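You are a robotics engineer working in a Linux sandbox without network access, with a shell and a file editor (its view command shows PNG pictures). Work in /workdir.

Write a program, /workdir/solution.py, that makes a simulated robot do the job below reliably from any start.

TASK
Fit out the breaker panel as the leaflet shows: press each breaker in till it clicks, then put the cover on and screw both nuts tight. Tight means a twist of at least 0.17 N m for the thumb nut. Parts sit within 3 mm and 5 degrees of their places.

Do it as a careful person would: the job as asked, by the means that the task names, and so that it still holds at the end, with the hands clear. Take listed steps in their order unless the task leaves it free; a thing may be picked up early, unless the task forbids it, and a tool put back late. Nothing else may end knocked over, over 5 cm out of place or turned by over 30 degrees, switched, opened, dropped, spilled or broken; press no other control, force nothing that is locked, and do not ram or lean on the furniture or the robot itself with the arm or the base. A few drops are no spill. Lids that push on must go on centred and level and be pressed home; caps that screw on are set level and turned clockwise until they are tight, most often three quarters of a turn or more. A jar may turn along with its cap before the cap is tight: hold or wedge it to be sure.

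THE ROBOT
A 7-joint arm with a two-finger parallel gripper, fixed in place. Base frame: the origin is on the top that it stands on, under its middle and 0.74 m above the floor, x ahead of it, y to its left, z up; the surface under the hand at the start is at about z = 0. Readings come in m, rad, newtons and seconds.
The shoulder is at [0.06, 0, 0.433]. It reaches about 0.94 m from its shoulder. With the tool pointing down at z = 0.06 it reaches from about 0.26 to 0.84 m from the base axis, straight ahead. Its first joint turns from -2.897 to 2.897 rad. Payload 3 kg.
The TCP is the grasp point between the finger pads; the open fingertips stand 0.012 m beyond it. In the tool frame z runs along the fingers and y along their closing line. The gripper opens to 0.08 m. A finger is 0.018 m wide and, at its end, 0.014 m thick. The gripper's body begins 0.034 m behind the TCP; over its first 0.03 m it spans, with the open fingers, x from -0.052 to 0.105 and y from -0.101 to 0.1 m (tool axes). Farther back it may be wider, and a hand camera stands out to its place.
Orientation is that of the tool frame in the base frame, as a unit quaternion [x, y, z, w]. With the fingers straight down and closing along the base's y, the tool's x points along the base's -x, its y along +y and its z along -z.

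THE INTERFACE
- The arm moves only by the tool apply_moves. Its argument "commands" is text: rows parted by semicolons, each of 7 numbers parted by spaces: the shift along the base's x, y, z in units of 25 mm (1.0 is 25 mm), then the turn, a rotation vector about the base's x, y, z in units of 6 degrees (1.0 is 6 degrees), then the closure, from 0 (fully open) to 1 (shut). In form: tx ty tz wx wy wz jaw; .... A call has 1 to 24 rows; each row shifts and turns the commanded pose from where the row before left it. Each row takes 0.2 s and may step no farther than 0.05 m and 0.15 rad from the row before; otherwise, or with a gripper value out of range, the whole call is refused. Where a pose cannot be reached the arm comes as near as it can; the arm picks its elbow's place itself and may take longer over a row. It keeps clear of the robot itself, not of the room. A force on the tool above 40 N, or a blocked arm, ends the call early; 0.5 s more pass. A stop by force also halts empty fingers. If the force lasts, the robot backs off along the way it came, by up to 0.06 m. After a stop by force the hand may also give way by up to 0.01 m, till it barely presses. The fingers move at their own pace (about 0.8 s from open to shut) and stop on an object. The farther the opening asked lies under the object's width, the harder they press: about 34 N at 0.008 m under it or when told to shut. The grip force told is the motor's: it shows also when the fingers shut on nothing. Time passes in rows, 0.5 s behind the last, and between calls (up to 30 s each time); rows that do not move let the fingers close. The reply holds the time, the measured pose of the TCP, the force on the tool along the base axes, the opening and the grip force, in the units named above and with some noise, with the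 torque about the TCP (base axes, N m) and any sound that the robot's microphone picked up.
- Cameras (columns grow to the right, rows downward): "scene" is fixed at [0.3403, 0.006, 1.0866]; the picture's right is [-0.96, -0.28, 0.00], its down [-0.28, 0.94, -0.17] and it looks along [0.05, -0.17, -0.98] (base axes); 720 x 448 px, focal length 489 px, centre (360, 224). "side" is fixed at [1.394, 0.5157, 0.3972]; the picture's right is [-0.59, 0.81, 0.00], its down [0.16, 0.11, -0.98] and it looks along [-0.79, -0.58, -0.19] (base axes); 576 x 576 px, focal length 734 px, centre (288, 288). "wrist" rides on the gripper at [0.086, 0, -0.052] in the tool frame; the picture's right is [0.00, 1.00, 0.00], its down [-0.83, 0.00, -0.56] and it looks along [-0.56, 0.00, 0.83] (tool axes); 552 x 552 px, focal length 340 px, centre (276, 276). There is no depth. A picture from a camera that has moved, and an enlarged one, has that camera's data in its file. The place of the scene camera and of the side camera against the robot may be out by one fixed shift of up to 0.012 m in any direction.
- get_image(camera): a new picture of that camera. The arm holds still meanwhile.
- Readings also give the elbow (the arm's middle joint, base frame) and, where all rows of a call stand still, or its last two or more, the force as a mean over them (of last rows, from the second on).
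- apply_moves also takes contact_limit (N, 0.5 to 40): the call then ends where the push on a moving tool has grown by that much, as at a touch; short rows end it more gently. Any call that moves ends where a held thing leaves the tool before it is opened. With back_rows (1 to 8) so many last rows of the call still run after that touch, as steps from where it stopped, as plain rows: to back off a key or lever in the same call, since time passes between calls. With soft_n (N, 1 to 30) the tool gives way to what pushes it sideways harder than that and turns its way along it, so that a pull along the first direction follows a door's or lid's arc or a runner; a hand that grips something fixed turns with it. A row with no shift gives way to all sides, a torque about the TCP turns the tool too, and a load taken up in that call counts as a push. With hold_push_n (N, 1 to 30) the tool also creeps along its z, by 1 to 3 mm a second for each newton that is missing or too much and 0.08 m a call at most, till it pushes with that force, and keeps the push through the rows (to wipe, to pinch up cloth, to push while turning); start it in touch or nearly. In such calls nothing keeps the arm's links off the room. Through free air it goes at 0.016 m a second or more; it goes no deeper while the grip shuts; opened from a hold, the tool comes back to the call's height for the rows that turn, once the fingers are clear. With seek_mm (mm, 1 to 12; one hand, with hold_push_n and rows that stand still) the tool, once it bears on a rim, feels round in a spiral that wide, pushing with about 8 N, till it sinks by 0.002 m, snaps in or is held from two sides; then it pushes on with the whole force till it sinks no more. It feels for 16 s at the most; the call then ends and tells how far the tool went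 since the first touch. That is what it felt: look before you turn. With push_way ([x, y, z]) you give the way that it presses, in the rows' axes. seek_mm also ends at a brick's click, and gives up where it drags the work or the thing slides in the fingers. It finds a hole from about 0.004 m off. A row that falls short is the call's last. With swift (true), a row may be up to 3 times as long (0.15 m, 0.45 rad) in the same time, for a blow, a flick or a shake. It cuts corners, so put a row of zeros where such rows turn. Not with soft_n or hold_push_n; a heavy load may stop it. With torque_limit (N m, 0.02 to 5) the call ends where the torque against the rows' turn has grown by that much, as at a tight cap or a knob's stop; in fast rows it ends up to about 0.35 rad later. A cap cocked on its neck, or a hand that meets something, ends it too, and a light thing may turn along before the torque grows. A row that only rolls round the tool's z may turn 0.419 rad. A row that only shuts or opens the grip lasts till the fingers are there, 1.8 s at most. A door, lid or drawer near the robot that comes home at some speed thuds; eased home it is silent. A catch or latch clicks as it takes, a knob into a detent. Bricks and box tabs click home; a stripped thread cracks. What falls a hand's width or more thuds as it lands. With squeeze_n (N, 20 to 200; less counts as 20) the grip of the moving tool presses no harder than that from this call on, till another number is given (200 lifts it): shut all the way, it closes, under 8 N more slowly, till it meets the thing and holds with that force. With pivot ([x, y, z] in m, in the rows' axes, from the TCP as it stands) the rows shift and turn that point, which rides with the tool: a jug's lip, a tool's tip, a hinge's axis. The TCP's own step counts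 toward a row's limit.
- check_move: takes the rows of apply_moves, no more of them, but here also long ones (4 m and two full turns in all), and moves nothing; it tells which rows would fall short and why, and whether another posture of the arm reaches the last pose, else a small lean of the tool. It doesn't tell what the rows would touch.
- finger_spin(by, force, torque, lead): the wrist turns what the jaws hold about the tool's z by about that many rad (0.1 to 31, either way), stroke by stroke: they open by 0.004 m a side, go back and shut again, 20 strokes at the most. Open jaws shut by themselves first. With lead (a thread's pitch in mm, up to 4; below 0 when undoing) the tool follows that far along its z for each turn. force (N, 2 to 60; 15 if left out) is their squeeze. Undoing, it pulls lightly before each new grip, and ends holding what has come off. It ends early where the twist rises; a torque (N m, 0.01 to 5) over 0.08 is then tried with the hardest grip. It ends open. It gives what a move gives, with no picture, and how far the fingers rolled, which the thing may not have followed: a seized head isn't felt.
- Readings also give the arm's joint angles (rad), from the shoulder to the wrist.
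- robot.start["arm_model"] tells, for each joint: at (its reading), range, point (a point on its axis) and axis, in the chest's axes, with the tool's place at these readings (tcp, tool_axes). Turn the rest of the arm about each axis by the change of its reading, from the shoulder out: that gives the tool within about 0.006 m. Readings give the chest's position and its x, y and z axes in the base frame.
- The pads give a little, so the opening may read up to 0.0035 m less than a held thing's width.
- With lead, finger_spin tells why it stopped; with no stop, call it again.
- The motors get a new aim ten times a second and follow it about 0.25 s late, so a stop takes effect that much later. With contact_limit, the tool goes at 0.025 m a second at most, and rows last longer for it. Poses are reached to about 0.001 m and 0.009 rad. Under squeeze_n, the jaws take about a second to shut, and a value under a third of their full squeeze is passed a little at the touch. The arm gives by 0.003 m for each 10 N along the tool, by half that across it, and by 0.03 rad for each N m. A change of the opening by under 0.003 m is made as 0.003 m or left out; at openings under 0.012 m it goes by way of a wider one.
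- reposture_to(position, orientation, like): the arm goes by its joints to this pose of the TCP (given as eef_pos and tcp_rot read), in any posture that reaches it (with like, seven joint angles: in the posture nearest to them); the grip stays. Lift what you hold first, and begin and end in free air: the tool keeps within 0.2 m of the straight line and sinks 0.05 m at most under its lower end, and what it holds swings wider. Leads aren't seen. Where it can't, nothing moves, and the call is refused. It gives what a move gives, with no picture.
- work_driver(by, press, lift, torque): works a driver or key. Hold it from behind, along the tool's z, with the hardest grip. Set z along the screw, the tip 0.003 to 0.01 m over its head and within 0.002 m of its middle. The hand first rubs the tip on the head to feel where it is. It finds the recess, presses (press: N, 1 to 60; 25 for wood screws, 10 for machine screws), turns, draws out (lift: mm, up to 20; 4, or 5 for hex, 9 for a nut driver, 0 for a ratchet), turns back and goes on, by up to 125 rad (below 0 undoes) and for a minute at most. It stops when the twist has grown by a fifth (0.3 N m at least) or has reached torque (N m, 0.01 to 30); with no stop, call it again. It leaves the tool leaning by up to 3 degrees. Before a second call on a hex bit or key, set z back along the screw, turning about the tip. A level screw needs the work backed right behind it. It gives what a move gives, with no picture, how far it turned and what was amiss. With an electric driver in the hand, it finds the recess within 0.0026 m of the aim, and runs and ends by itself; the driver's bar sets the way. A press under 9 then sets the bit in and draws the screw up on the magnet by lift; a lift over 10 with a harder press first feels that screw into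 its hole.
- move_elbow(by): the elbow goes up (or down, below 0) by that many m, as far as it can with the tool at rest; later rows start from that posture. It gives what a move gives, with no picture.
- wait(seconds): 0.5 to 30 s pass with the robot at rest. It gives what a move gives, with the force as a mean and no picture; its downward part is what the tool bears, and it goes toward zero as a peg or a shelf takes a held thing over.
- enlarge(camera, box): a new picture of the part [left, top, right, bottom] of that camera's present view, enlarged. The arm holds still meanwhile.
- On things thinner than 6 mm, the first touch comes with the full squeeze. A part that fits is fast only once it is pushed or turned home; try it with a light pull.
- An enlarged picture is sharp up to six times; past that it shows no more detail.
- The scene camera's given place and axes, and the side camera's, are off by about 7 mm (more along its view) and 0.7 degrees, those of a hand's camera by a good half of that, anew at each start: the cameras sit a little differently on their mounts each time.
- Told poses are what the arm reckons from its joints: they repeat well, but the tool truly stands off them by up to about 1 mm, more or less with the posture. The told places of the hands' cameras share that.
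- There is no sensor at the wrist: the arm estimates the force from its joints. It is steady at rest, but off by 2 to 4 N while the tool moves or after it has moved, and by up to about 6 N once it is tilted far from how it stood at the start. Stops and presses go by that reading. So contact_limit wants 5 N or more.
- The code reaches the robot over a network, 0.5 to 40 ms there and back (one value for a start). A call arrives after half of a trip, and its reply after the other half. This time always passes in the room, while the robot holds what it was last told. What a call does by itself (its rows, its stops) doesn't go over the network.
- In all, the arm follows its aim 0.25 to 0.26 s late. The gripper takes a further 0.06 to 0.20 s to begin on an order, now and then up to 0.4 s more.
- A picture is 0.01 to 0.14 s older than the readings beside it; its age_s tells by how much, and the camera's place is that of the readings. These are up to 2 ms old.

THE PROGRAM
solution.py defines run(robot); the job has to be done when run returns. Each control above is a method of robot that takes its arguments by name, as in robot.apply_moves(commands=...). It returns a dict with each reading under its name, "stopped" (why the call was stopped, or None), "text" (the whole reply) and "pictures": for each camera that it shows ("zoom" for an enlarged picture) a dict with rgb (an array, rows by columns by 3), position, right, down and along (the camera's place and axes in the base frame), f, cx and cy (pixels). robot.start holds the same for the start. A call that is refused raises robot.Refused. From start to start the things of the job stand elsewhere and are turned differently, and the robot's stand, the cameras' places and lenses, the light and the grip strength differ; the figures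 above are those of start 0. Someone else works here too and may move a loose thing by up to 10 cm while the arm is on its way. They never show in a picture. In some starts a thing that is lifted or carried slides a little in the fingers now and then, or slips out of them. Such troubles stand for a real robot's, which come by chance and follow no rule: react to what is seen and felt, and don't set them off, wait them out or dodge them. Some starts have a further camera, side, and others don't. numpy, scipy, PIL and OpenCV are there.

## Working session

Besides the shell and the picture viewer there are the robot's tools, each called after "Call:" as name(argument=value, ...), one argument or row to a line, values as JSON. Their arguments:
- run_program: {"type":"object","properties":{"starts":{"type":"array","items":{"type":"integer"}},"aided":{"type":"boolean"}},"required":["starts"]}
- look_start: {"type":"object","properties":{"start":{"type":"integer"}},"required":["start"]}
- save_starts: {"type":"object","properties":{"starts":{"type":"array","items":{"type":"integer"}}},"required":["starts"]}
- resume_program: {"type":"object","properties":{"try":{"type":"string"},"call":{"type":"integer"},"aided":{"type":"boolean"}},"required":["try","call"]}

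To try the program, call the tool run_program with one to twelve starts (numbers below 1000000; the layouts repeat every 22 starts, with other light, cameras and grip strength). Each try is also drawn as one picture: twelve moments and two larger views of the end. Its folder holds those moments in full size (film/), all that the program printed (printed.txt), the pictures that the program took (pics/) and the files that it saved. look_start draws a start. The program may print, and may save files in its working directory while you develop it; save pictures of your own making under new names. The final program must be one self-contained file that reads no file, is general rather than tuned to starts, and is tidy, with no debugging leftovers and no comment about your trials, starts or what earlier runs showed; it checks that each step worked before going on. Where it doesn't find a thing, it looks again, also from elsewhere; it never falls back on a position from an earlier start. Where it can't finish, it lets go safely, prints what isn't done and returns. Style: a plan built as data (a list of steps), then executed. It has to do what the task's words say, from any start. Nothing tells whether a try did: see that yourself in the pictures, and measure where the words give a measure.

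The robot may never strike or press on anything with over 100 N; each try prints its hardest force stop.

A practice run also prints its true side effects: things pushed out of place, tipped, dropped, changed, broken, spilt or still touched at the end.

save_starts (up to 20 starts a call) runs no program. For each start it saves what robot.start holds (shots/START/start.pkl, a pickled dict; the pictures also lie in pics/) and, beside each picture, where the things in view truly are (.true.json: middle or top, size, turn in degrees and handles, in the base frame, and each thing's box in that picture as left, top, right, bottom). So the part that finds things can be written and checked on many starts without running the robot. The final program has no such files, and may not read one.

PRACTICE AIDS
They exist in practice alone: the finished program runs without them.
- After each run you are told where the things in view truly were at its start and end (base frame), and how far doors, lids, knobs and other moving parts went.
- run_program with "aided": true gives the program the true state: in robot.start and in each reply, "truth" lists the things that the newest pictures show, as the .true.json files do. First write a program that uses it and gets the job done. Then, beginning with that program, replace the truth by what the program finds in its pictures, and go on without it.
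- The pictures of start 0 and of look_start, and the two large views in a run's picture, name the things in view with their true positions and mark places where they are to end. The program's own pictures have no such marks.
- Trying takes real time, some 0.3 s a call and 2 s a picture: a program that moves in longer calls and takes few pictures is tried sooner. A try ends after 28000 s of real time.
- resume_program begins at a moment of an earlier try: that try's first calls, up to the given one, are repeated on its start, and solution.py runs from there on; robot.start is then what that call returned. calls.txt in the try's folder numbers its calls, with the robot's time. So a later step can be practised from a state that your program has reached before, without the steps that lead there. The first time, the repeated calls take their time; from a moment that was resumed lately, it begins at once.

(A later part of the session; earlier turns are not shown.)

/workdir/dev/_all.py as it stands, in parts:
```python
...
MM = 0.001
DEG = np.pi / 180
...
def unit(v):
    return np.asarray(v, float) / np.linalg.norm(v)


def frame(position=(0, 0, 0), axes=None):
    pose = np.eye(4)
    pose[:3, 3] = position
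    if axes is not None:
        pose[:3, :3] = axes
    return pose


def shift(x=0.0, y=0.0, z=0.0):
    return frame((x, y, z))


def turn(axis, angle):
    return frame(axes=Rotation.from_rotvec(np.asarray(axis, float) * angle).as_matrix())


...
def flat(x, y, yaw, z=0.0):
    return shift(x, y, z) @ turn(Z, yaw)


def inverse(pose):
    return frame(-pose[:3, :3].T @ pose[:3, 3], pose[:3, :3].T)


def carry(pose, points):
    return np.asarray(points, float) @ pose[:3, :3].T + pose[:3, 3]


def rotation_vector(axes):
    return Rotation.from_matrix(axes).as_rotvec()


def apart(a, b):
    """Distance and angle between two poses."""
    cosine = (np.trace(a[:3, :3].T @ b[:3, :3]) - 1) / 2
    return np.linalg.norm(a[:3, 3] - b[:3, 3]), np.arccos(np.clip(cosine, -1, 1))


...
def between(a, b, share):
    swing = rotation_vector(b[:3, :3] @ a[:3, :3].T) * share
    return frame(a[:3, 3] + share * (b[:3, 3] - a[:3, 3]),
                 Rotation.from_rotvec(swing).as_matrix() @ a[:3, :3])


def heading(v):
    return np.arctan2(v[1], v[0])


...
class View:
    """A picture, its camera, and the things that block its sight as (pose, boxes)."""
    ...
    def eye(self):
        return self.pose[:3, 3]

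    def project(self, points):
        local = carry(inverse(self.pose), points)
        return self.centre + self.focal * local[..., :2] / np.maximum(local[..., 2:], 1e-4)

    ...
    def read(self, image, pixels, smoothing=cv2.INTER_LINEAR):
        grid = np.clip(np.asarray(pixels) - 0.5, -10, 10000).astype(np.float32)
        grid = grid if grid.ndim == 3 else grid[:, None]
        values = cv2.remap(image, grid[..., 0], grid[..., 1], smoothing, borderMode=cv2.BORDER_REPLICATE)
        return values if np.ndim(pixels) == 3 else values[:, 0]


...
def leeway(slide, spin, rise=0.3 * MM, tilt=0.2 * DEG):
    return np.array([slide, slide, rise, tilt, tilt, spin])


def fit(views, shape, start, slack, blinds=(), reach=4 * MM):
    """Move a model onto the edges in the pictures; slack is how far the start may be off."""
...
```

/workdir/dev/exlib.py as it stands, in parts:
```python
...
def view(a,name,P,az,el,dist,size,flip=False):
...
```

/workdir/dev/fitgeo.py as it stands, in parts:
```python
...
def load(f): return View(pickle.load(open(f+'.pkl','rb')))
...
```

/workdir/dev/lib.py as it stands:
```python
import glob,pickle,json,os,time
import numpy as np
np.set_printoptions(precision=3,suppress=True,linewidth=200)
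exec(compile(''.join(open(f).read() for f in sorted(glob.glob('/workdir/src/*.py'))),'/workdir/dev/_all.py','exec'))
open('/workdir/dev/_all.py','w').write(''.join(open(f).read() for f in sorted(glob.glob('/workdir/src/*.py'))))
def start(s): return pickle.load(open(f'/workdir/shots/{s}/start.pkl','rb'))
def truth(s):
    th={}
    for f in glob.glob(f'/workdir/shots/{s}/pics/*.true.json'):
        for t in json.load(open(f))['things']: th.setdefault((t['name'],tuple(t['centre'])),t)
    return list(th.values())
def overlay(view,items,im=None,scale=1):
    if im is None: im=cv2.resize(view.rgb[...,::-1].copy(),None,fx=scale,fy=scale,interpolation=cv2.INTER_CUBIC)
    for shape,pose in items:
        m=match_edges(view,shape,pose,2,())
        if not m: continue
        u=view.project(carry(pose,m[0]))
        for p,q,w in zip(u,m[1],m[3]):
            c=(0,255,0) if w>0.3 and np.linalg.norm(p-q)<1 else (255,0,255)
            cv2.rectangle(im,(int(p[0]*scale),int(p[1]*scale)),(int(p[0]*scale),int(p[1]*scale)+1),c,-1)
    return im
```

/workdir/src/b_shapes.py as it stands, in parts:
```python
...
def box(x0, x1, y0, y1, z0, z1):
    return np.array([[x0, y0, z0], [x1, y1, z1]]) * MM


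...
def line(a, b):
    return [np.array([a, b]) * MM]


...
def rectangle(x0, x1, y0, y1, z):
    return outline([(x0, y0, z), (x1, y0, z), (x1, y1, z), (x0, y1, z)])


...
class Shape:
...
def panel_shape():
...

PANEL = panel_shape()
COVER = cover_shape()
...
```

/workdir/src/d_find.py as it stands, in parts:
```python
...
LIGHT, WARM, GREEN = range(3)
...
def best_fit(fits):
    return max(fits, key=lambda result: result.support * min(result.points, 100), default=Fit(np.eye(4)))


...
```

View /workdir/v/m.png

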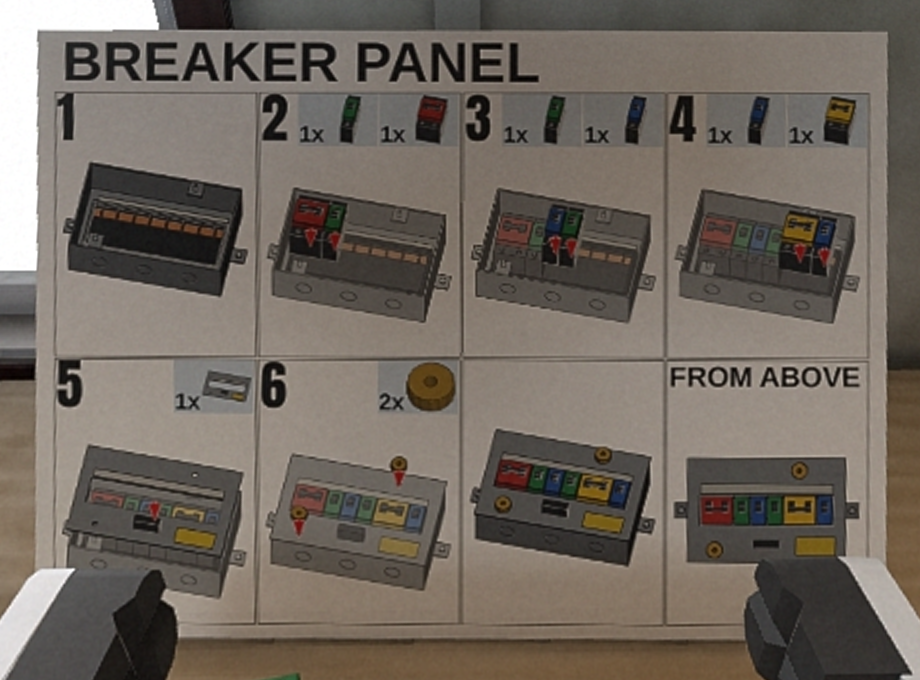

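View /workdir/v/m2.png

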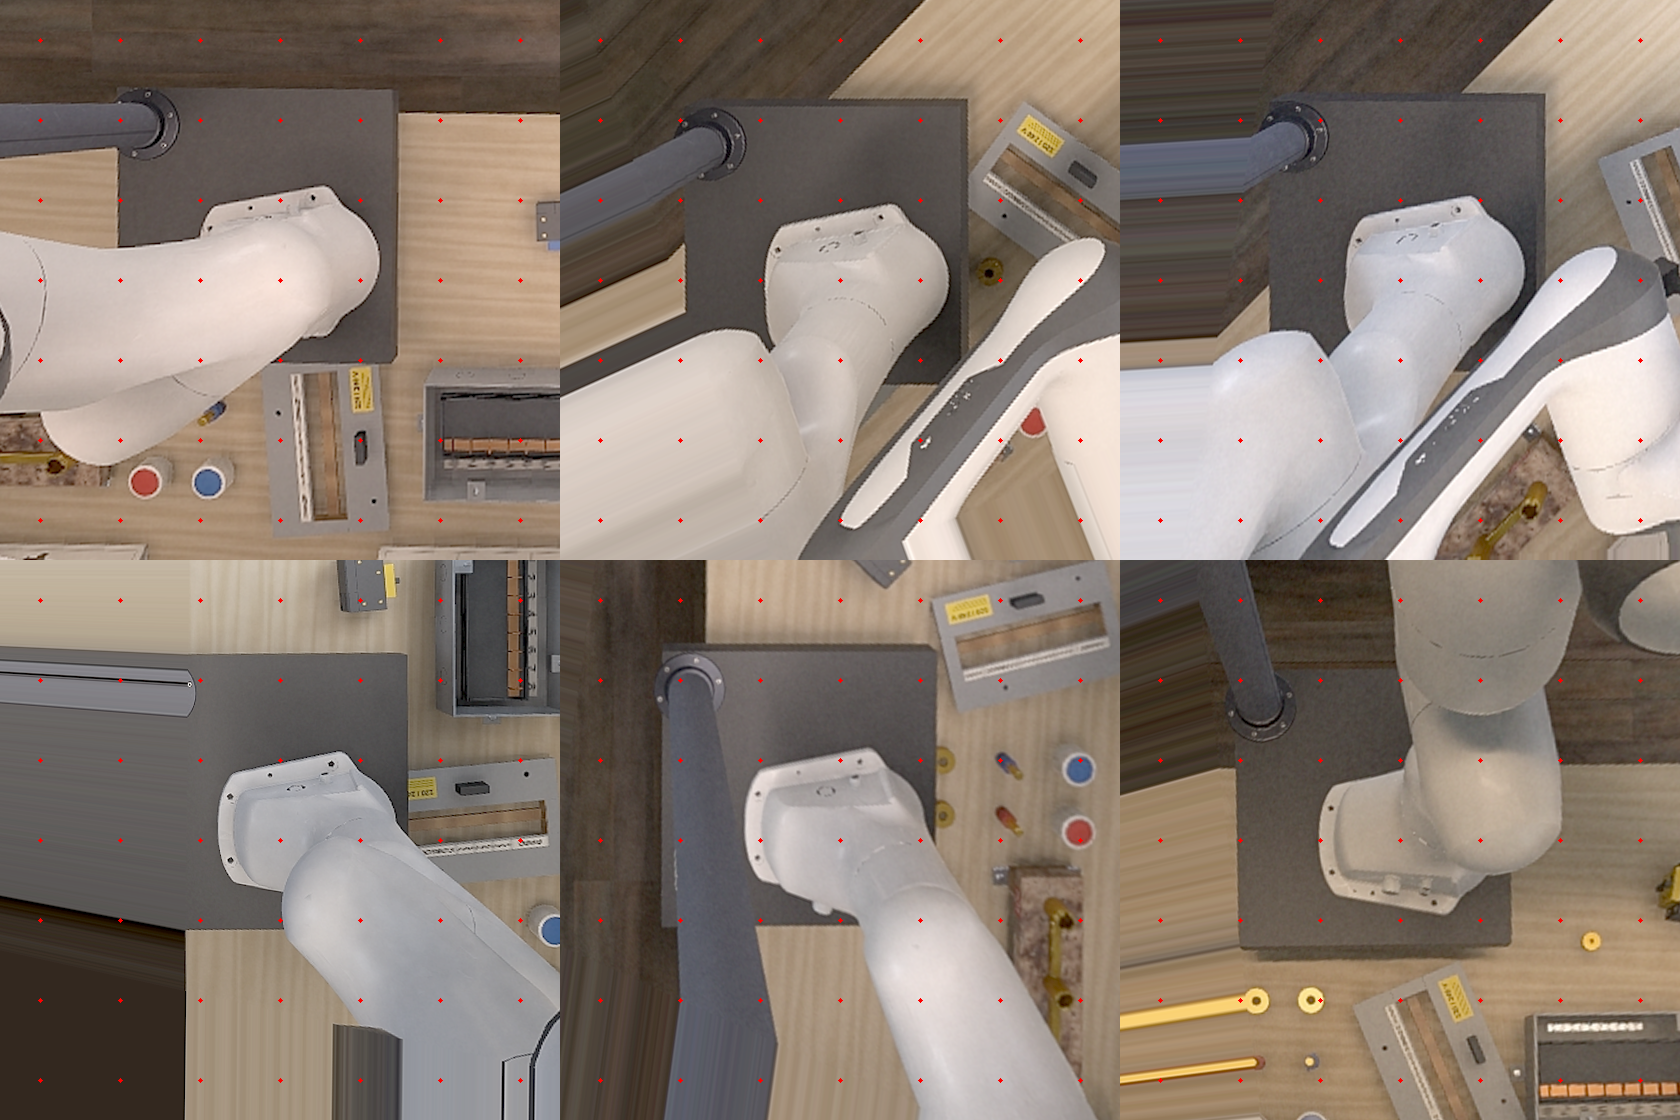

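```bash
cd /workdir; python3 - <<'EOF'
s=open('src/b_shapes.py').read()
s=s.replace('''PANEL = panel_shape()''','''def leaflet_shape():
    """The printed face, x across it and y up it from the middle of its foot."""
    edges = rectangle(-210, 210, 0, 303, 0) + rectangle(-202, 202, 7, 273, 0) + line((-202, 140, 0), (202, 140, 0))
    for x in (-101, 0, 101):
        edges += line((x, 7, 0), (x, 273, 0))
    return Shape(edges, [box(-210, 210, 0, 303, -3, 0)], [box(-214, 214, -4, 307, -150, 4)])


LEAFLET = leaflet_shape()
LEAFLET_LEAN = turn(X, 60 * DEG)
PANEL = panel_shape()''')
open('src/b_shapes.py','w').write(s)
s=open('src/d_find.py').read()
s+='''def find_leaflet(view, panel):
    """The leaflet behind the panel, by its eight dark drawings on light paper."""
    middles = np.array([(x, y, 0) for x in (-152, -51, 51, 152) for y in (58, 196)]) * MM
    drawings = middles[:, None] + np.array([(-22, 0, 0), (0, 0, 0), (22, 0, 0), (0, -14, 0), (0, 14, 0)]) * MM
    paper = middles[:, None] + np.array([(-25, -44, 0), (20, -44, 0), (-20, 45, 0), (-46, -30, 0), (46, 30, 0)]) * MM
    poses = np.array([panel @ flat(x, y, yaw) @ LEAFLET_LEAN for x, y, yaw in product(
        np.arange(-0.24, 0.24, 0.012), np.arange(0.09, 0.3, 0.008), np.arange(-24, 25, 3) * DEG)])
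    light = cv2.GaussianBlur(view.tint[..., LIGHT], (0, 0), 2)

    def lightness(points):
        spots = np.einsum("nij,kj->nki", poses[:, :3, :3], points.reshape(-1, 3)) + poses[:, None, :3, 3]
        return view.read(light, view.project(spots)).reshape(len(poses), 8, -1).mean(2)

    score = np.clip(lightness(paper) - lightness(drawings), -1, 0.4).sum(1)
    return best_fit(fit([view], LEAFLET, poses[k], leeway(0.03, 0.1, 3 * MM), [(panel, PANEL.solids)], 8 * MM)
                    for k in np.argsort(-score)[:12])


'''
open('src/d_find.py','w').write(s)
EOF
cat > src/e_arm.py <<'EOF'
# ---------------------------------------------------------------- clearances and the arm's geometry

FAR = 40 * MM            # clearances are not told apart beyond this
FULL_GAP = 80 * MM
TIP = 10 * MM            # the fingertips beyond the TCP
CAMERA = frame((0.086, 0, -0.052), np.array([Y, (-0.826, 0, -0.563), (-0.563, 0, 0.826)]).T)
DOWN = turn(Y, np.pi)    # fingers straight down, the camera on the base's -x side
PALM = [box(-21, 21, -102, 102, -70, -35), box(-25, 25, -104, 106, -135, -70), box(-46, 46, -46, 46, -170, -100),
        box(-45, 45, -92, 0, -150, -105), box(-53, -29, -18, 18, -84, -45), box(74, 108, -16, 16, -86, -48),
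        box(25, 80, -10, 10, -102, -72)]
FIXTURES = [box(-1500, 1500, -1500, 1500, -100, 0), box(-1500, 1500, -1500, 1500, 930, 1000),     # table, cameras
            box(-210, 152, -122, 236, 0, 103), box(-100, 138, -100, 100, 100, 245),                # pedestal, foot
            box(-15, 135, -75, 75, 245, 500), box(-205, -125, 155, 235, 100, 1000)]                # column, pole


def fingers(gap, widest=None):
    """The two fingers at this gap, or all that they sweep between it and the widest."""
    inner, outer = gap / MM / 2, (widest or gap) / MM / 2
    return [box(-half, half, *sorted((side * (inner + near_side), side * (outer + far_side))), z0, z1)
            for side in (-1, 1) for half, near_side, far_side, z0, z1 in
            ((9, 0, 14.5, -8, 7), (6.5, 0, 14.5, 7, TIP / MM), (10.5, 8, 26, -35, -8))]


def spread(solids):
    """Boxes as poses of their middles and half sizes."""
    solids = np.asarray(solids)
    poses = np.tile(np.eye(4), (len(solids), 1, 1))
    poses[:, :3, 3] = solids.mean(1)
    return poses, (solids[:, 1] - solids[:, 0]) / 2


class Obstacles:
    """Boxes in the room, given as (pose, boxes)."""

    def __init__(self, things):
        self.poses = np.concatenate([pose @ spread(solids)[0] for pose, solids in things])
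        self.half = np.concatenate([spread(solids)[1] for _, solids in things])

    def distances(self, points):
        local = np.einsum("nki,kij->nkj", points[:, None] - self.poses[:, :3, 3], self.poses[:, :3, :3])
        return np.linalg.norm(np.maximum(np.abs(local) - self.half, 0), axis=2)

    def clearance(self, poses, solids, grip=np.eye(4)):
        """For each pose, how far at least the boxes that ride on it stay from the obstacles."""
        poses = np.reshape(poses, (-1, 4, 4))
        if len(poses) > 400:
            return np.concatenate([self.clearance(poses[k:k + 400], solids, grip) for k in range(0, len(poses), 400)])
        own, half = spread(solids)
        riding = (poses[:, None] @ (grip @ own)).reshape(-1, 4, 4)
        half = np.tile(half, (len(poses), 1))
        mine, theirs = np.nonzero(self.distances(riding[:, :3, 3]) < np.linalg.norm(half, axis=1)[:, None] + FAR)
        a, b, back = half[mine], self.half[theirs], riding[mine, :3, :3].transpose(0, 2, 1)
        axes = back @ self.poses[theirs, :3, :3]
        offset = np.einsum("nij,nj->ni", back, self.poses[theirs, :3, 3] - riding[mine, :3, 3])
        size = np.abs(axes)
        gaps = [np.abs(offset) - a - np.einsum("nij,nj->ni", size, b),
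                np.abs(np.einsum("nij,ni->nj", axes, offset)) - b - np.einsum("nij,ni->nj", size, a)]
        for i, j, k in ((0, 1, 2), (1, 2, 0), (2, 0, 1)):
            reach = (a[:, [j]] * size[:, k] + a[:, [k]] * size[:, j]
                     + np.roll(b, -1, 1) * np.roll(size[:, i], -2, 1) + np.roll(b, -2, 1) * np.roll(size[:, i], -1, 1))
            gap = np.abs(offset[:, [k]] * axes[:, j] - offset[:, [j]] * axes[:, k]) - reach
            length = np.sqrt(np.maximum(1 - axes[:, i] ** 2, 1e-9))
            gaps.append(np.where(length > 0.01, gap / length, -1))
        result = np.full(len(poses), FAR)
        np.minimum.at(result, mine // len(own), np.hstack(gaps).max(1))
        return result


class Arm:
    """Forward and inverse kinematics, for many postures at a time."""

    def __init__(self, start):
        model = start["arm_model"]
        chest = frame(start["chest position"], np.transpose(start["chest axes"]))
        self.rest = np.array(model["at"])
        self.low, self.high = np.transpose(model["range"]) + [[0.1], [-0.1]]
        self.low[3] = 0.62      # short of the outstretched elbow
        self.points = carry(chest, model["point"])
        self.axes = np.array([unit(chest[:3, :3] @ axis) for axis in model["axis"]])
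        self.tool = chest @ frame(model["tcp"], Rotation.from_matrix(np.transpose(model["tool_axes"])).as_matrix())
        elbow, wrist, head = self.points[[3, 4, 6]]
        hinge, forearm, side, spindle = self.axes[3:]
        balls = [(3, elbow + k * hinge, 0.07) for k in (-0.05, 0.05)]
        balls += [(4, wrist - k * forearm, 0.065) for k in (0.36, 0.29, 0.22)]
        balls += [(4, wrist - k * forearm + 0.07 * side, 0.058) for k in (0.15, 0.08, 0)]
        balls += [(5, wrist, 0.06), (5, (wrist + head) / 2, 0.058)]
        balls += [(5, head + k * spindle, 0.052) for k in (-0.03, 0.03)]
        self.ball_links, self.ball_centres, self.ball_radii = map(np.array, zip(*balls))

    def links(self, joints):
        changes = np.reshape(joints, (-1, 7)) - self.rest
        turns = Rotation.from_rotvec((changes[..., None] * self.axes).reshape(-1, 3)).as_matrix().reshape(-1, 7, 3, 3)
        links = np.tile(np.eye(4), (len(changes), 7, 1, 1))
        links[..., :3, :3] = turns
        links[..., :3, 3] = self.points - np.einsum("nkij,kj->nki", turns, self.points)
        for k in range(1, 7):
            links[:, k] = links[:, k - 1] @ links[:, k]
        return links

    def tools(self, joints):
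        return self.links(joints)[:, 6] @ self.tool

    def clearance(self, joints, obstacles):
        links = self.links(joints)[:, self.ball_links]
        centres = np.einsum("nkij,kj->nki", links[..., :3, :3], self.ball_centres) + links[..., :3, 3]
        gaps = obstacles.distances(centres.reshape(-1, 3)).min(1).reshape(len(links), -1) - self.ball_radii
        return gaps.min(1)

    def strain(self, joints):
        """How awkward postures are: near a stop, or with the elbow swung out."""
        room = np.minimum(joints - self.low, self.high - joints)
        return (np.maximum(1 - room / 0.35, 0) ** 2).sum(-1) + 0.6 * joints[..., 2] ** 2

    def solve(self, goals, seeds, steps=60, relax=1.0):
        """Postures for the goals, and whether each is reached; relax draws them to easy ones."""
        joints = np.array(seeds, float).reshape(-1, 7)
        goals = np.reshape(goals, (-1, 4, 4))
        for step in range(steps + 1):
            links = self.links(joints)
            tools = links[:, 6] @ self.tool
            swing = rotation_vector(goals[:, :3, :3] @ tools[:, :3, :3].transpose(0, 2, 1))
            error = np.hstack([goals[:, :3, 3] - tools[:, :3, 3], 0.25 * swing])
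            if step == steps:
                return joints, np.linalg.norm(error, axis=1) < 0.5 * MM
            axes = np.einsum("nkij,kj->nki", links[..., :3, :3], self.axes)
            points = np.einsum("nkij,kj->nki", links[..., :3, :3], self.points) + links[..., :3, 3]
            slopes = np.dstack([np.cross(axes, tools[:, None, :3, 3] - points), 0.25 * axes])
            wish = 0.3 * (np.maximum(self.low + 0.35 - joints, 0) - np.maximum(joints - self.high + 0.35, 0))
            wish[:, 2] -= 0.1 * joints[:, 2]
            wish *= relax * (step < steps - 12)
            free = np.ones_like(joints)
            for _ in range(2):
                moving = slopes * free[..., None]
                rest = error - np.einsum("nki,nk->ni", moving, wish)
                square = moving.transpose(0, 2, 1) @ moving + 1e-4 * np.eye(6)
                change = free * wish + (moving @ np.linalg.solve(square, rest[..., None]))[..., 0]
                free *= ~((joints <= self.low) & (change < 0) | (joints >= self.high) & (change > 0))
            change /= np.maximum(np.abs(change).max(1, keepdims=True) / 0.35, 1)
            joints = np.clip(joints + change, self.low, self.high)

    def postures(self, goals, obstacles, room=15 * MM):
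        """The easiest clear posture for each goal and its strain, which is infinite where there is none."""
        goals = np.reshape(goals, (-1, 4, 4))
        seeds = np.array([(0, 0.3, 0, 2.2, roll, 0.9, spin) for roll in (0, -1.5, 1.5) for spin in (-2.3, 0.7)])
        seeds = np.tile(seeds, (len(goals), 1, 1))
        wrists = goals[:, :3, 3] - 0.2 * goals[:, :3, 2] - self.points[0]
        seeds[..., 0] = np.arctan2(wrists[:, 1], wrists[:, 0])[:, None]
        joints, reached = self.solve(np.repeat(goals, seeds.shape[1], 0), seeds)
        reached &= self.clearance(joints, obstacles) > room
        strain = np.where(reached, self.strain(joints), np.inf).reshape(len(goals), -1)
        return joints.reshape(len(goals), -1, 7)[np.arange(len(goals)), strain.argmin(1)], strain.min(1)

    def follow(self, joints, goal):
        """The postures along the tool's straight way to the goal, or None if it can't be followed."""
        start, path = self.tools(joints)[0], [np.asarray(joints, float)]
        distance, angle = apart(start, goal)
        count = int(max(distance / 0.02, angle / 0.1)) + 1
        for k in range(count):
            step, reached = self.solve(between(start, goal, (k + 1) / count), path[-1], 8, 0)
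            if not reached[0] or np.abs(step[0] - path[-1]).max() > 0.45:
                return None
            path.append(step[0])
        return np.array(path)


EOF
cat > dev/t_arm.py <<'EOF'
from lib import *
d=start(0); arm=Arm(d)
for f in sorted(glob.glob('/workdir/runs/00[67]_start0/*.pkl'))[::6]:
    p=pickle.load(open(f,'rb')); T=frame(p['eef'],Rotation.from_quat(p['rot']).as_matrix()); print(np.array(apart(arm.tools(p['q'])[0],T))*1000,end=' ')
print()
ob=Obstacles([(np.eye(4),FIXTURES)])
for z in (0.02,0.06):
  for lean in (-20,0,15,30,45):
    rs=np.arange(0.15,0.95,0.005); G=np.array([shift(r,0,z)@turn(Y,-lean*DEG)@DOWN for r in rs]); t=time.time()
    q,st=arm.postures(G,ob); ok=np.isfinite(st); print(z,lean,rs[ok].min(),rs[ok].max(),ok.sum()*0.005,'%.2fs'%(time.time()-t),q[ok][0],q[ok][-1])
t=time.time(); G=np.array([shift(0.3,0,0.05)@turn(Z,a)@turn(Y,0.4)@DOWN for a in np.linspace(0,6.28,3000)]); c=ob.clearance(G,PALM+fingers(0.05)); print(c[::300],time.time()-t)
P=pickle.load(open('panels.pkl','rb'))
for s in (1,3,5,6,7,9,12,14,19,21):
    v=View(start(s)['pictures']['scene']); t=time.time(); f=find_leaflet(v,P[s]); T={t['name']:t for t in truth(s)}
    lf=T.get('panel leaflet'); print(s,'%.2f'%f.support,f.points,carry(f.pose@inverse(LEAFLET_LEAN),[0,0.0945,0]),heading(f.pose[:3,0])/DEG,lf and (lf['centre'],lf['yaw']),'%.1f'%(time.time()-t))
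EOF
cd dev; python3 t_arm.py
```

```text
[0.45  1.003] [0.93  1.694] [0.168 2.312] [0.465 1.565] [0.344 0.719] [0.65  1.388] [0.462 1.722] [0.859 2.985] [1.44  3.076] [0.285 1.054] 
0.02 -20 0.20000000000000004 0.7600000000000006 0.5650000000000001 0.63s [ 0.272  0.765  0.092  2.724  1.878  0.056 -1.538] [-0.003  1.439  0.007  0.729 -0.008  1.322  0.002]
0.02 0 0.22000000000000006 0.8350000000000006 0.62 0.62s [ 0.804  0.768 -0.313  2.772  2.601  0.428 -2.067] [-0.003  1.518  0.007  0.629 -0.009  0.994  0.002]
0.02 15 0.27000000000000013 0.8750000000000007 0.61 0.62s [ 1.516  1.04  -0.598  2.827  2.762  0.777 -1.643] [-0.005  1.547  0.01   0.657 -0.014  0.676  0.005]
0.02 30 0.4400000000000003 0.9000000000000007 0.465 0.62s [ 1.448  1.276 -0.803  2.531  2.762  0.795 -1.607] [-0.007  1.609  0.014  0.658 -0.024  0.351  0.01 ]
0.02 45 0.6850000000000005 0.8950000000000007 0.215 0.60s [ 1.074  1.508 -0.932  1.851  2.762  0.617 -1.6  ] [-0.026  1.6    0.007  0.828 -0.187 -0.073  0.162]
0.06 -20 0.19500000000000003 0.7700000000000006 0.58 0.61s [ 0.37   0.567  0.05   2.9    1.61   0.112 -1.21 ] [-0.003  1.385  0.007  0.723 -0.008  1.383  0.002]
0.06 0 0.21500000000000005 0.8450000000000006 0.635 0.61s [ 0.737  0.582 -0.303  2.855  2.591  0.319 -2.132] [-0.003  1.448  0.008  0.653 -0.009  1.041  0.003]
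0.06 15 0.2500000000000001 0.8850000000000007 0.64 0.61s [ 1.452  0.796 -0.653  2.937  2.762  0.665 -1.826] [-0.007  1.454  0.014  0.721 -0.019  0.704  0.006]
0.06 30 0.40000000000000024 0.9150000000000007 0.52 0.62s [ 1.558  1.142 -0.85   2.704  2.762  0.793 -1.637] [-0.007  1.543  0.016  0.67  -0.026  0.405  0.01 ]
0.06 45 0.6400000000000005 0.9200000000000007 0.28500000000000003 0.53s [ 1.22   1.425 -0.976  2.089  2.762  0.697 -1.594] [-0.02   1.581  0.024  0.745 -0.1    0.031  0.069]
[0.038 0.038 0.038 0.032 0.038 0.038 0.027 0.033 0.038 0.038] 0.11519646644592285
1 0.76 398 [ 0.792  0.006 -0.007] -135.2923232203436 None 0.8
3 0.89 434 [ 0.314 -0.559 -0.   ] 179.1764314281388 None 0.7
5 0.89 376 [ 0.737 -0.042 -0.001] -140.4344773149925 None 0.8
6 0.79 412 [ 0.744 -0.063 -0.015] -136.00075398340266 ([0.731, -0.066, 0.133], -135.0) 0.7
7 0.91 447 [ 0.399 -0.511  0.004] -179.66034932960036 None 0.7
9 0.89 439 [ 0.555  0.369 -0.018] -86.74565562829966 ([0.552, 0.372, 0.133], -87.0) 0.7
12 0.75 398 [ 0.541  0.469 -0.002] -90.96187127445539 ([0.566, 0.45, 0.133], -91.0) 0.7
14 0.66 446 [ 0.427 -0.559 -0.01 ] -178.01485012373138 ([0.312, -0.567, 0.133], -179.0) 0.7
19 0.84 401 [ 0.705 -0.016 -0.015] -136.54183266131656 ([0.711, -0.02, 0.133], -136.0) 0.9
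21 0.77 372 [ 0.636 -0.099 -0.001] -131.71546188184902 ([0.626, -0.102, 0.133], -131.0) 0.8
```

```bash
cd /workdir; ls; ls src dev runs; cat src/a_head.py src/b_shapes.py
```

```text
dev
pics
runs
shots
solution.py
src
start0
v
dev:
_all.py
edge0.py
exlib.py
exp2.py
fitgeo.py
fitgeo2.py
fitgeo3.py
lib.py
mont.py
mount0.npy
panels.pkl
t_arm.py
t_leaf.py
t_panel.py
t_ped.py
tri.py

runs:
003_start3
004_start0
005_start0
006_start0
007_start0

src:
a_head.py
b_shapes.py
c_vision.py
d_find.py
e_arm.py
"""Fit out the breaker panel: press in six breakers, put the cover on, tighten two thumb nuts.

Lengths are metres and poses are 4 x 4 matrices. The wrist camera is calibrated on the panel,
every part is located by fitting an edge model of it to pictures, and every hand pose is checked
against a box model of the table top and a model of the arm before the arm goes there.
"""
from dataclasses import dataclass, field
from itertools import product

import cv2
import numpy as np
from scipy.spatial.transform import Rotation

MM = 0.001
DEG = np.pi / 180
X, Y, Z = np.eye(3)


class Trouble(Exception):
    """A step did not work."""


# ---------------------------------------------------------------- poses

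def unit(v):
    return np.asarray(v, float) / np.linalg.norm(v)


def frame(position=(0, 0, 0), axes=None):
    pose = np.eye(4)
    pose[:3, 3] = position
    if axes is not None:
        pose[:3, :3] = axes
    return pose


def shift(x=0.0, y=0.0, z=0.0):
    return frame((x, y, z))


def turn(axis, angle):
    return frame(axes=Rotation.from_rotvec(np.asarray(axis, float) * angle).as_matrix())


def twist(six):
    """The pose made of a shift and a rotation vector."""
    return frame(six[:3], cv2.Rodrigues(np.asarray(six[3:], float))[0])


def flat(x, y, yaw, z=0.0):
    return shift(x, y, z) @ turn(Z, yaw)


def inverse(pose):
    return frame(-pose[:3, :3].T @ pose[:3, 3], pose[:3, :3].T)


def carry(pose, points):
    return np.asarray(points, float) @ pose[:3, :3].T + pose[:3, 3]


def rotation_vector(axes):
    return Rotation.from_matrix(axes).as_rotvec()


def apart(a, b):
    """Distance and angle between two poses."""
    cosine = (np.trace(a[:3, :3].T @ b[:3, :3]) - 1) / 2
    return np.linalg.norm(a[:3, 3] - b[:3, 3]), np.arccos(np.clip(cosine, -1, 1))


def near(a, b, distance, angle):
    off, askew = apart(a, b)
    return off <= distance and askew <= angle


def between(a, b, share):
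    swing = rotation_vector(b[:3, :3] @ a[:3, :3].T) * share
    return frame(a[:3, 3] + share * (b[:3, 3] - a[:3, 3]),
                 Rotation.from_rotvec(swing).as_matrix() @ a[:3, :3])


def heading(v):
    return np.arctan2(v[1], v[0])


def wrap(angle):
    return (angle + np.pi) % (2 * np.pi) - np.pi


# ---------------------------------------------------------------- the kit (figures in mm)

def box(x0, x1, y0, y1, z0, z1):
    return np.array([[x0, y0, z0], [x1, y1, z1]]) * MM


def corners(solid):
    return np.array(list(product(*np.transpose(solid))))


def line(a, b):
    return [np.array([a, b]) * MM]


def outline(points):
    points = np.array(points) * MM
    return list(np.stack([points, np.roll(points, -1, 0)], 1))


def rectangle(x0, x1, y0, y1, z):
    return outline([(x0, y0, z), (x1, y0, z), (x1, y1, z), (x0, y1, z)])


def ring(centre, radius, u=X, v=Y, sides=12):
    angles = np.arange(sides)[:, None] * 2 * np.pi / sides
    radius *= 1 + (np.pi / sides) ** 2 / 3
    return outline(np.array(centre) + radius * (np.cos(angles) * u + np.sin(angles) * v))


def uprights(xs, ys, z0, z1):
    return [line((x, y, z0), (x, y, z1))[0] for x in xs for y in ys]


@dataclass
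class Shape:
    edges: list                                  # what shows in a picture
    solids: list                                 # what hides edges
    hull: list = field(default_factory=list)     # what the hand keeps clear of


PITCH = 25.4 * MM
TRAY_Z = 13.2 * MM
RIM_Z = 66.3 * MM
STUD_Z = 79.5 * MM
STUDS = {"front": (-80, -61), "back": (50, 61)}
SHOULDER_Z = 52 * MM
BREAKER_HEIGHT = 74 * MM
RIVETS = ((28, 22), (27, 44), (-12, 44), (-28, 20))
PLATE = 2 * MM
COVER_REST_Z = 18 * MM
HANDLE_Y = -52 * MM
NUT_RADIUS = 12.1 * MM
NUT_HEIGHT = 14 * MM


def panel_shape():
    edges = (rectangle(-119, 119, -78, 78, 66.3) + rectangle(-116, 116, -75, 75, 66.3)
             + rectangle(-119, 119, -78, 78, 0) + rectangle(-100.2, 100.2, 17.8, 32.2, 13.4)
             + rectangle(-39.8, 89.8, -65.9, -57.1, 17) + rectangle(-101.7, 101.7, 45.7, 62.1, 3.6))
    solids = [box(-119, 119, -78, -75, 0, 66.3), box(-119, 119, 75, 78, 0, 66.3),
              box(-119, -116, -78, 78, 0, 66.3), box(116, 119, -78, 78, 0, 66.3),
              box(-119, 119, -78, 78, -5, 3.6), box(-39.8, 89.8, -65.9, -57.1, 0, 17)]
    solids += [box(-108, 108, -43, -38.5, 0, 20), box(-108, 108, 38.5, 43, 0, 20),
               box(-108, -102, -43, 43, 0, 20), box(102, 108, -43, 43, 0, 20)]
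    hull = solids[:4] + [box(-119, 119, -78, 78, 0, 23), box(-141, 141, -12, 12, 0, 8)]
    for x in (np.arange(8) - 3.5) * PITCH / MM:
        solids.append(box(x - 1.3, x + 1.3, 17, 33, 0, 23))
    for x, y in STUDS.values():
        inner, outer = np.sign(y) * 52, np.sign(y) * 75
        edges += rectangle(x - 11, x + 11, inner, outer, 66.3) + ring((x, y, 79.5), 2)
        fittings = [box(x - 11, x + 11, *sorted((inner, outer)), 64, 66.3),
                    box(x - 2.7, x + 2.7, y - 2.7, y + 2.7, 60, 79.3)]
        solids += fittings
        hull += fittings
    return Shape(edges, solids, hull)


def breaker_shape(poles):
    """Origin under the middle, x across, y towards the bus bar, z towards the toggle."""
    half = poles * 12.7 - 0.45
    toggle = poles * 12.7 - 8.7
    solids = [box(-half, half, -38, 38, 0, 52), box(-half, half, -22, 22, 52, 64.7),
              box(-toggle, toggle, -3, 5, 64.7, 74)]
    edges = (rectangle(-half, half, -37.9, 37.9, 51.9) + rectangle(1 - half, half - 1, -37, 37, 0.4)
             + uprights((-half, half), (-37.9, 37.9), 3, 52)
             + rectangle(-half, half, -21.9, 21.9, 64.6) + uprights((-half, half), (-21.9, 21.9), 52, 64)
             + [line((-half, y, 52), (half, y, 52))[0] for y in (-22, 22)])
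    for x, (y, z) in product((-half, half), RIVETS):
        edges += ring((x, y, z), 2.05, Y, Z)
    return Shape(edges, solids, solids)


def cover_shape():
    edges = (rectangle(-120.9, 120.9, -79.9, 79.9, 2) + rectangle(-103, 103, -23.7, 23.7, 2)
             + rectangle(-101.2, 101.2, 26.6, 39.7, 2) + rectangle(45, 105.2, -68.9, -40.8, 2)
             + rectangle(-19.6, 19.6, -57.7, -46.3, 23.4) + uprights((-19.6, 19.6), (-57.7, -46.3), 4, 22))
    for x, y in STUDS.values():
        edges += ring((x, y, 2), 3.6)
    solids = [box(-121, 121, -80, -23.7, 0, 2), box(-121, 121, 23.7, 80, 0, 2),
              box(-121, -103, -80, 80, 0, 2), box(103, 121, -80, 80, 0, 2), box(-20, 20, -58, -46, 0, 24)]
    return Shape(edges, solids, [box(-121, 121, -80, 80, 0, 2), solids[-1]])


def nut_shape():
    edges = ring((0, 0, 14), 12, sides=24) + ring((0, 0, 14), 3.25)
    return Shape(edges, [box(-9, 9, -9, 9, 0, 14)], [box(-12.5, 12.5, -12.5, 12.5, 0, 14)])


def leaflet_shape():
    """The printed face, x across it and y up it from the middle of its foot."""
    edges = rectangle(-210, 210, 0, 303, 0) + rectangle(-202, 202, 7, 273, 0) + line((-202, 140, 0), (202, 140, 0))
    for x in (-101, 0, 101):
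        edges += line((x, 7, 0), (x, 273, 0))
    return Shape(edges, [box(-210, 210, 0, 303, -3, 0)], [box(-214, 214, -4, 307, -150, 4)])


LEAFLET = leaflet_shape()
LEAFLET_LEAN = turn(X, 60 * DEG)
PANEL = panel_shape()
COVER = cover_shape()
NUT = nut_shape()
POLES = {"red": 2, "yellow": 2, "green": 1, "blue": 1}
BREAKERS = {colour: breaker_shape(poles) for colour, poles in POLES.items()}
```

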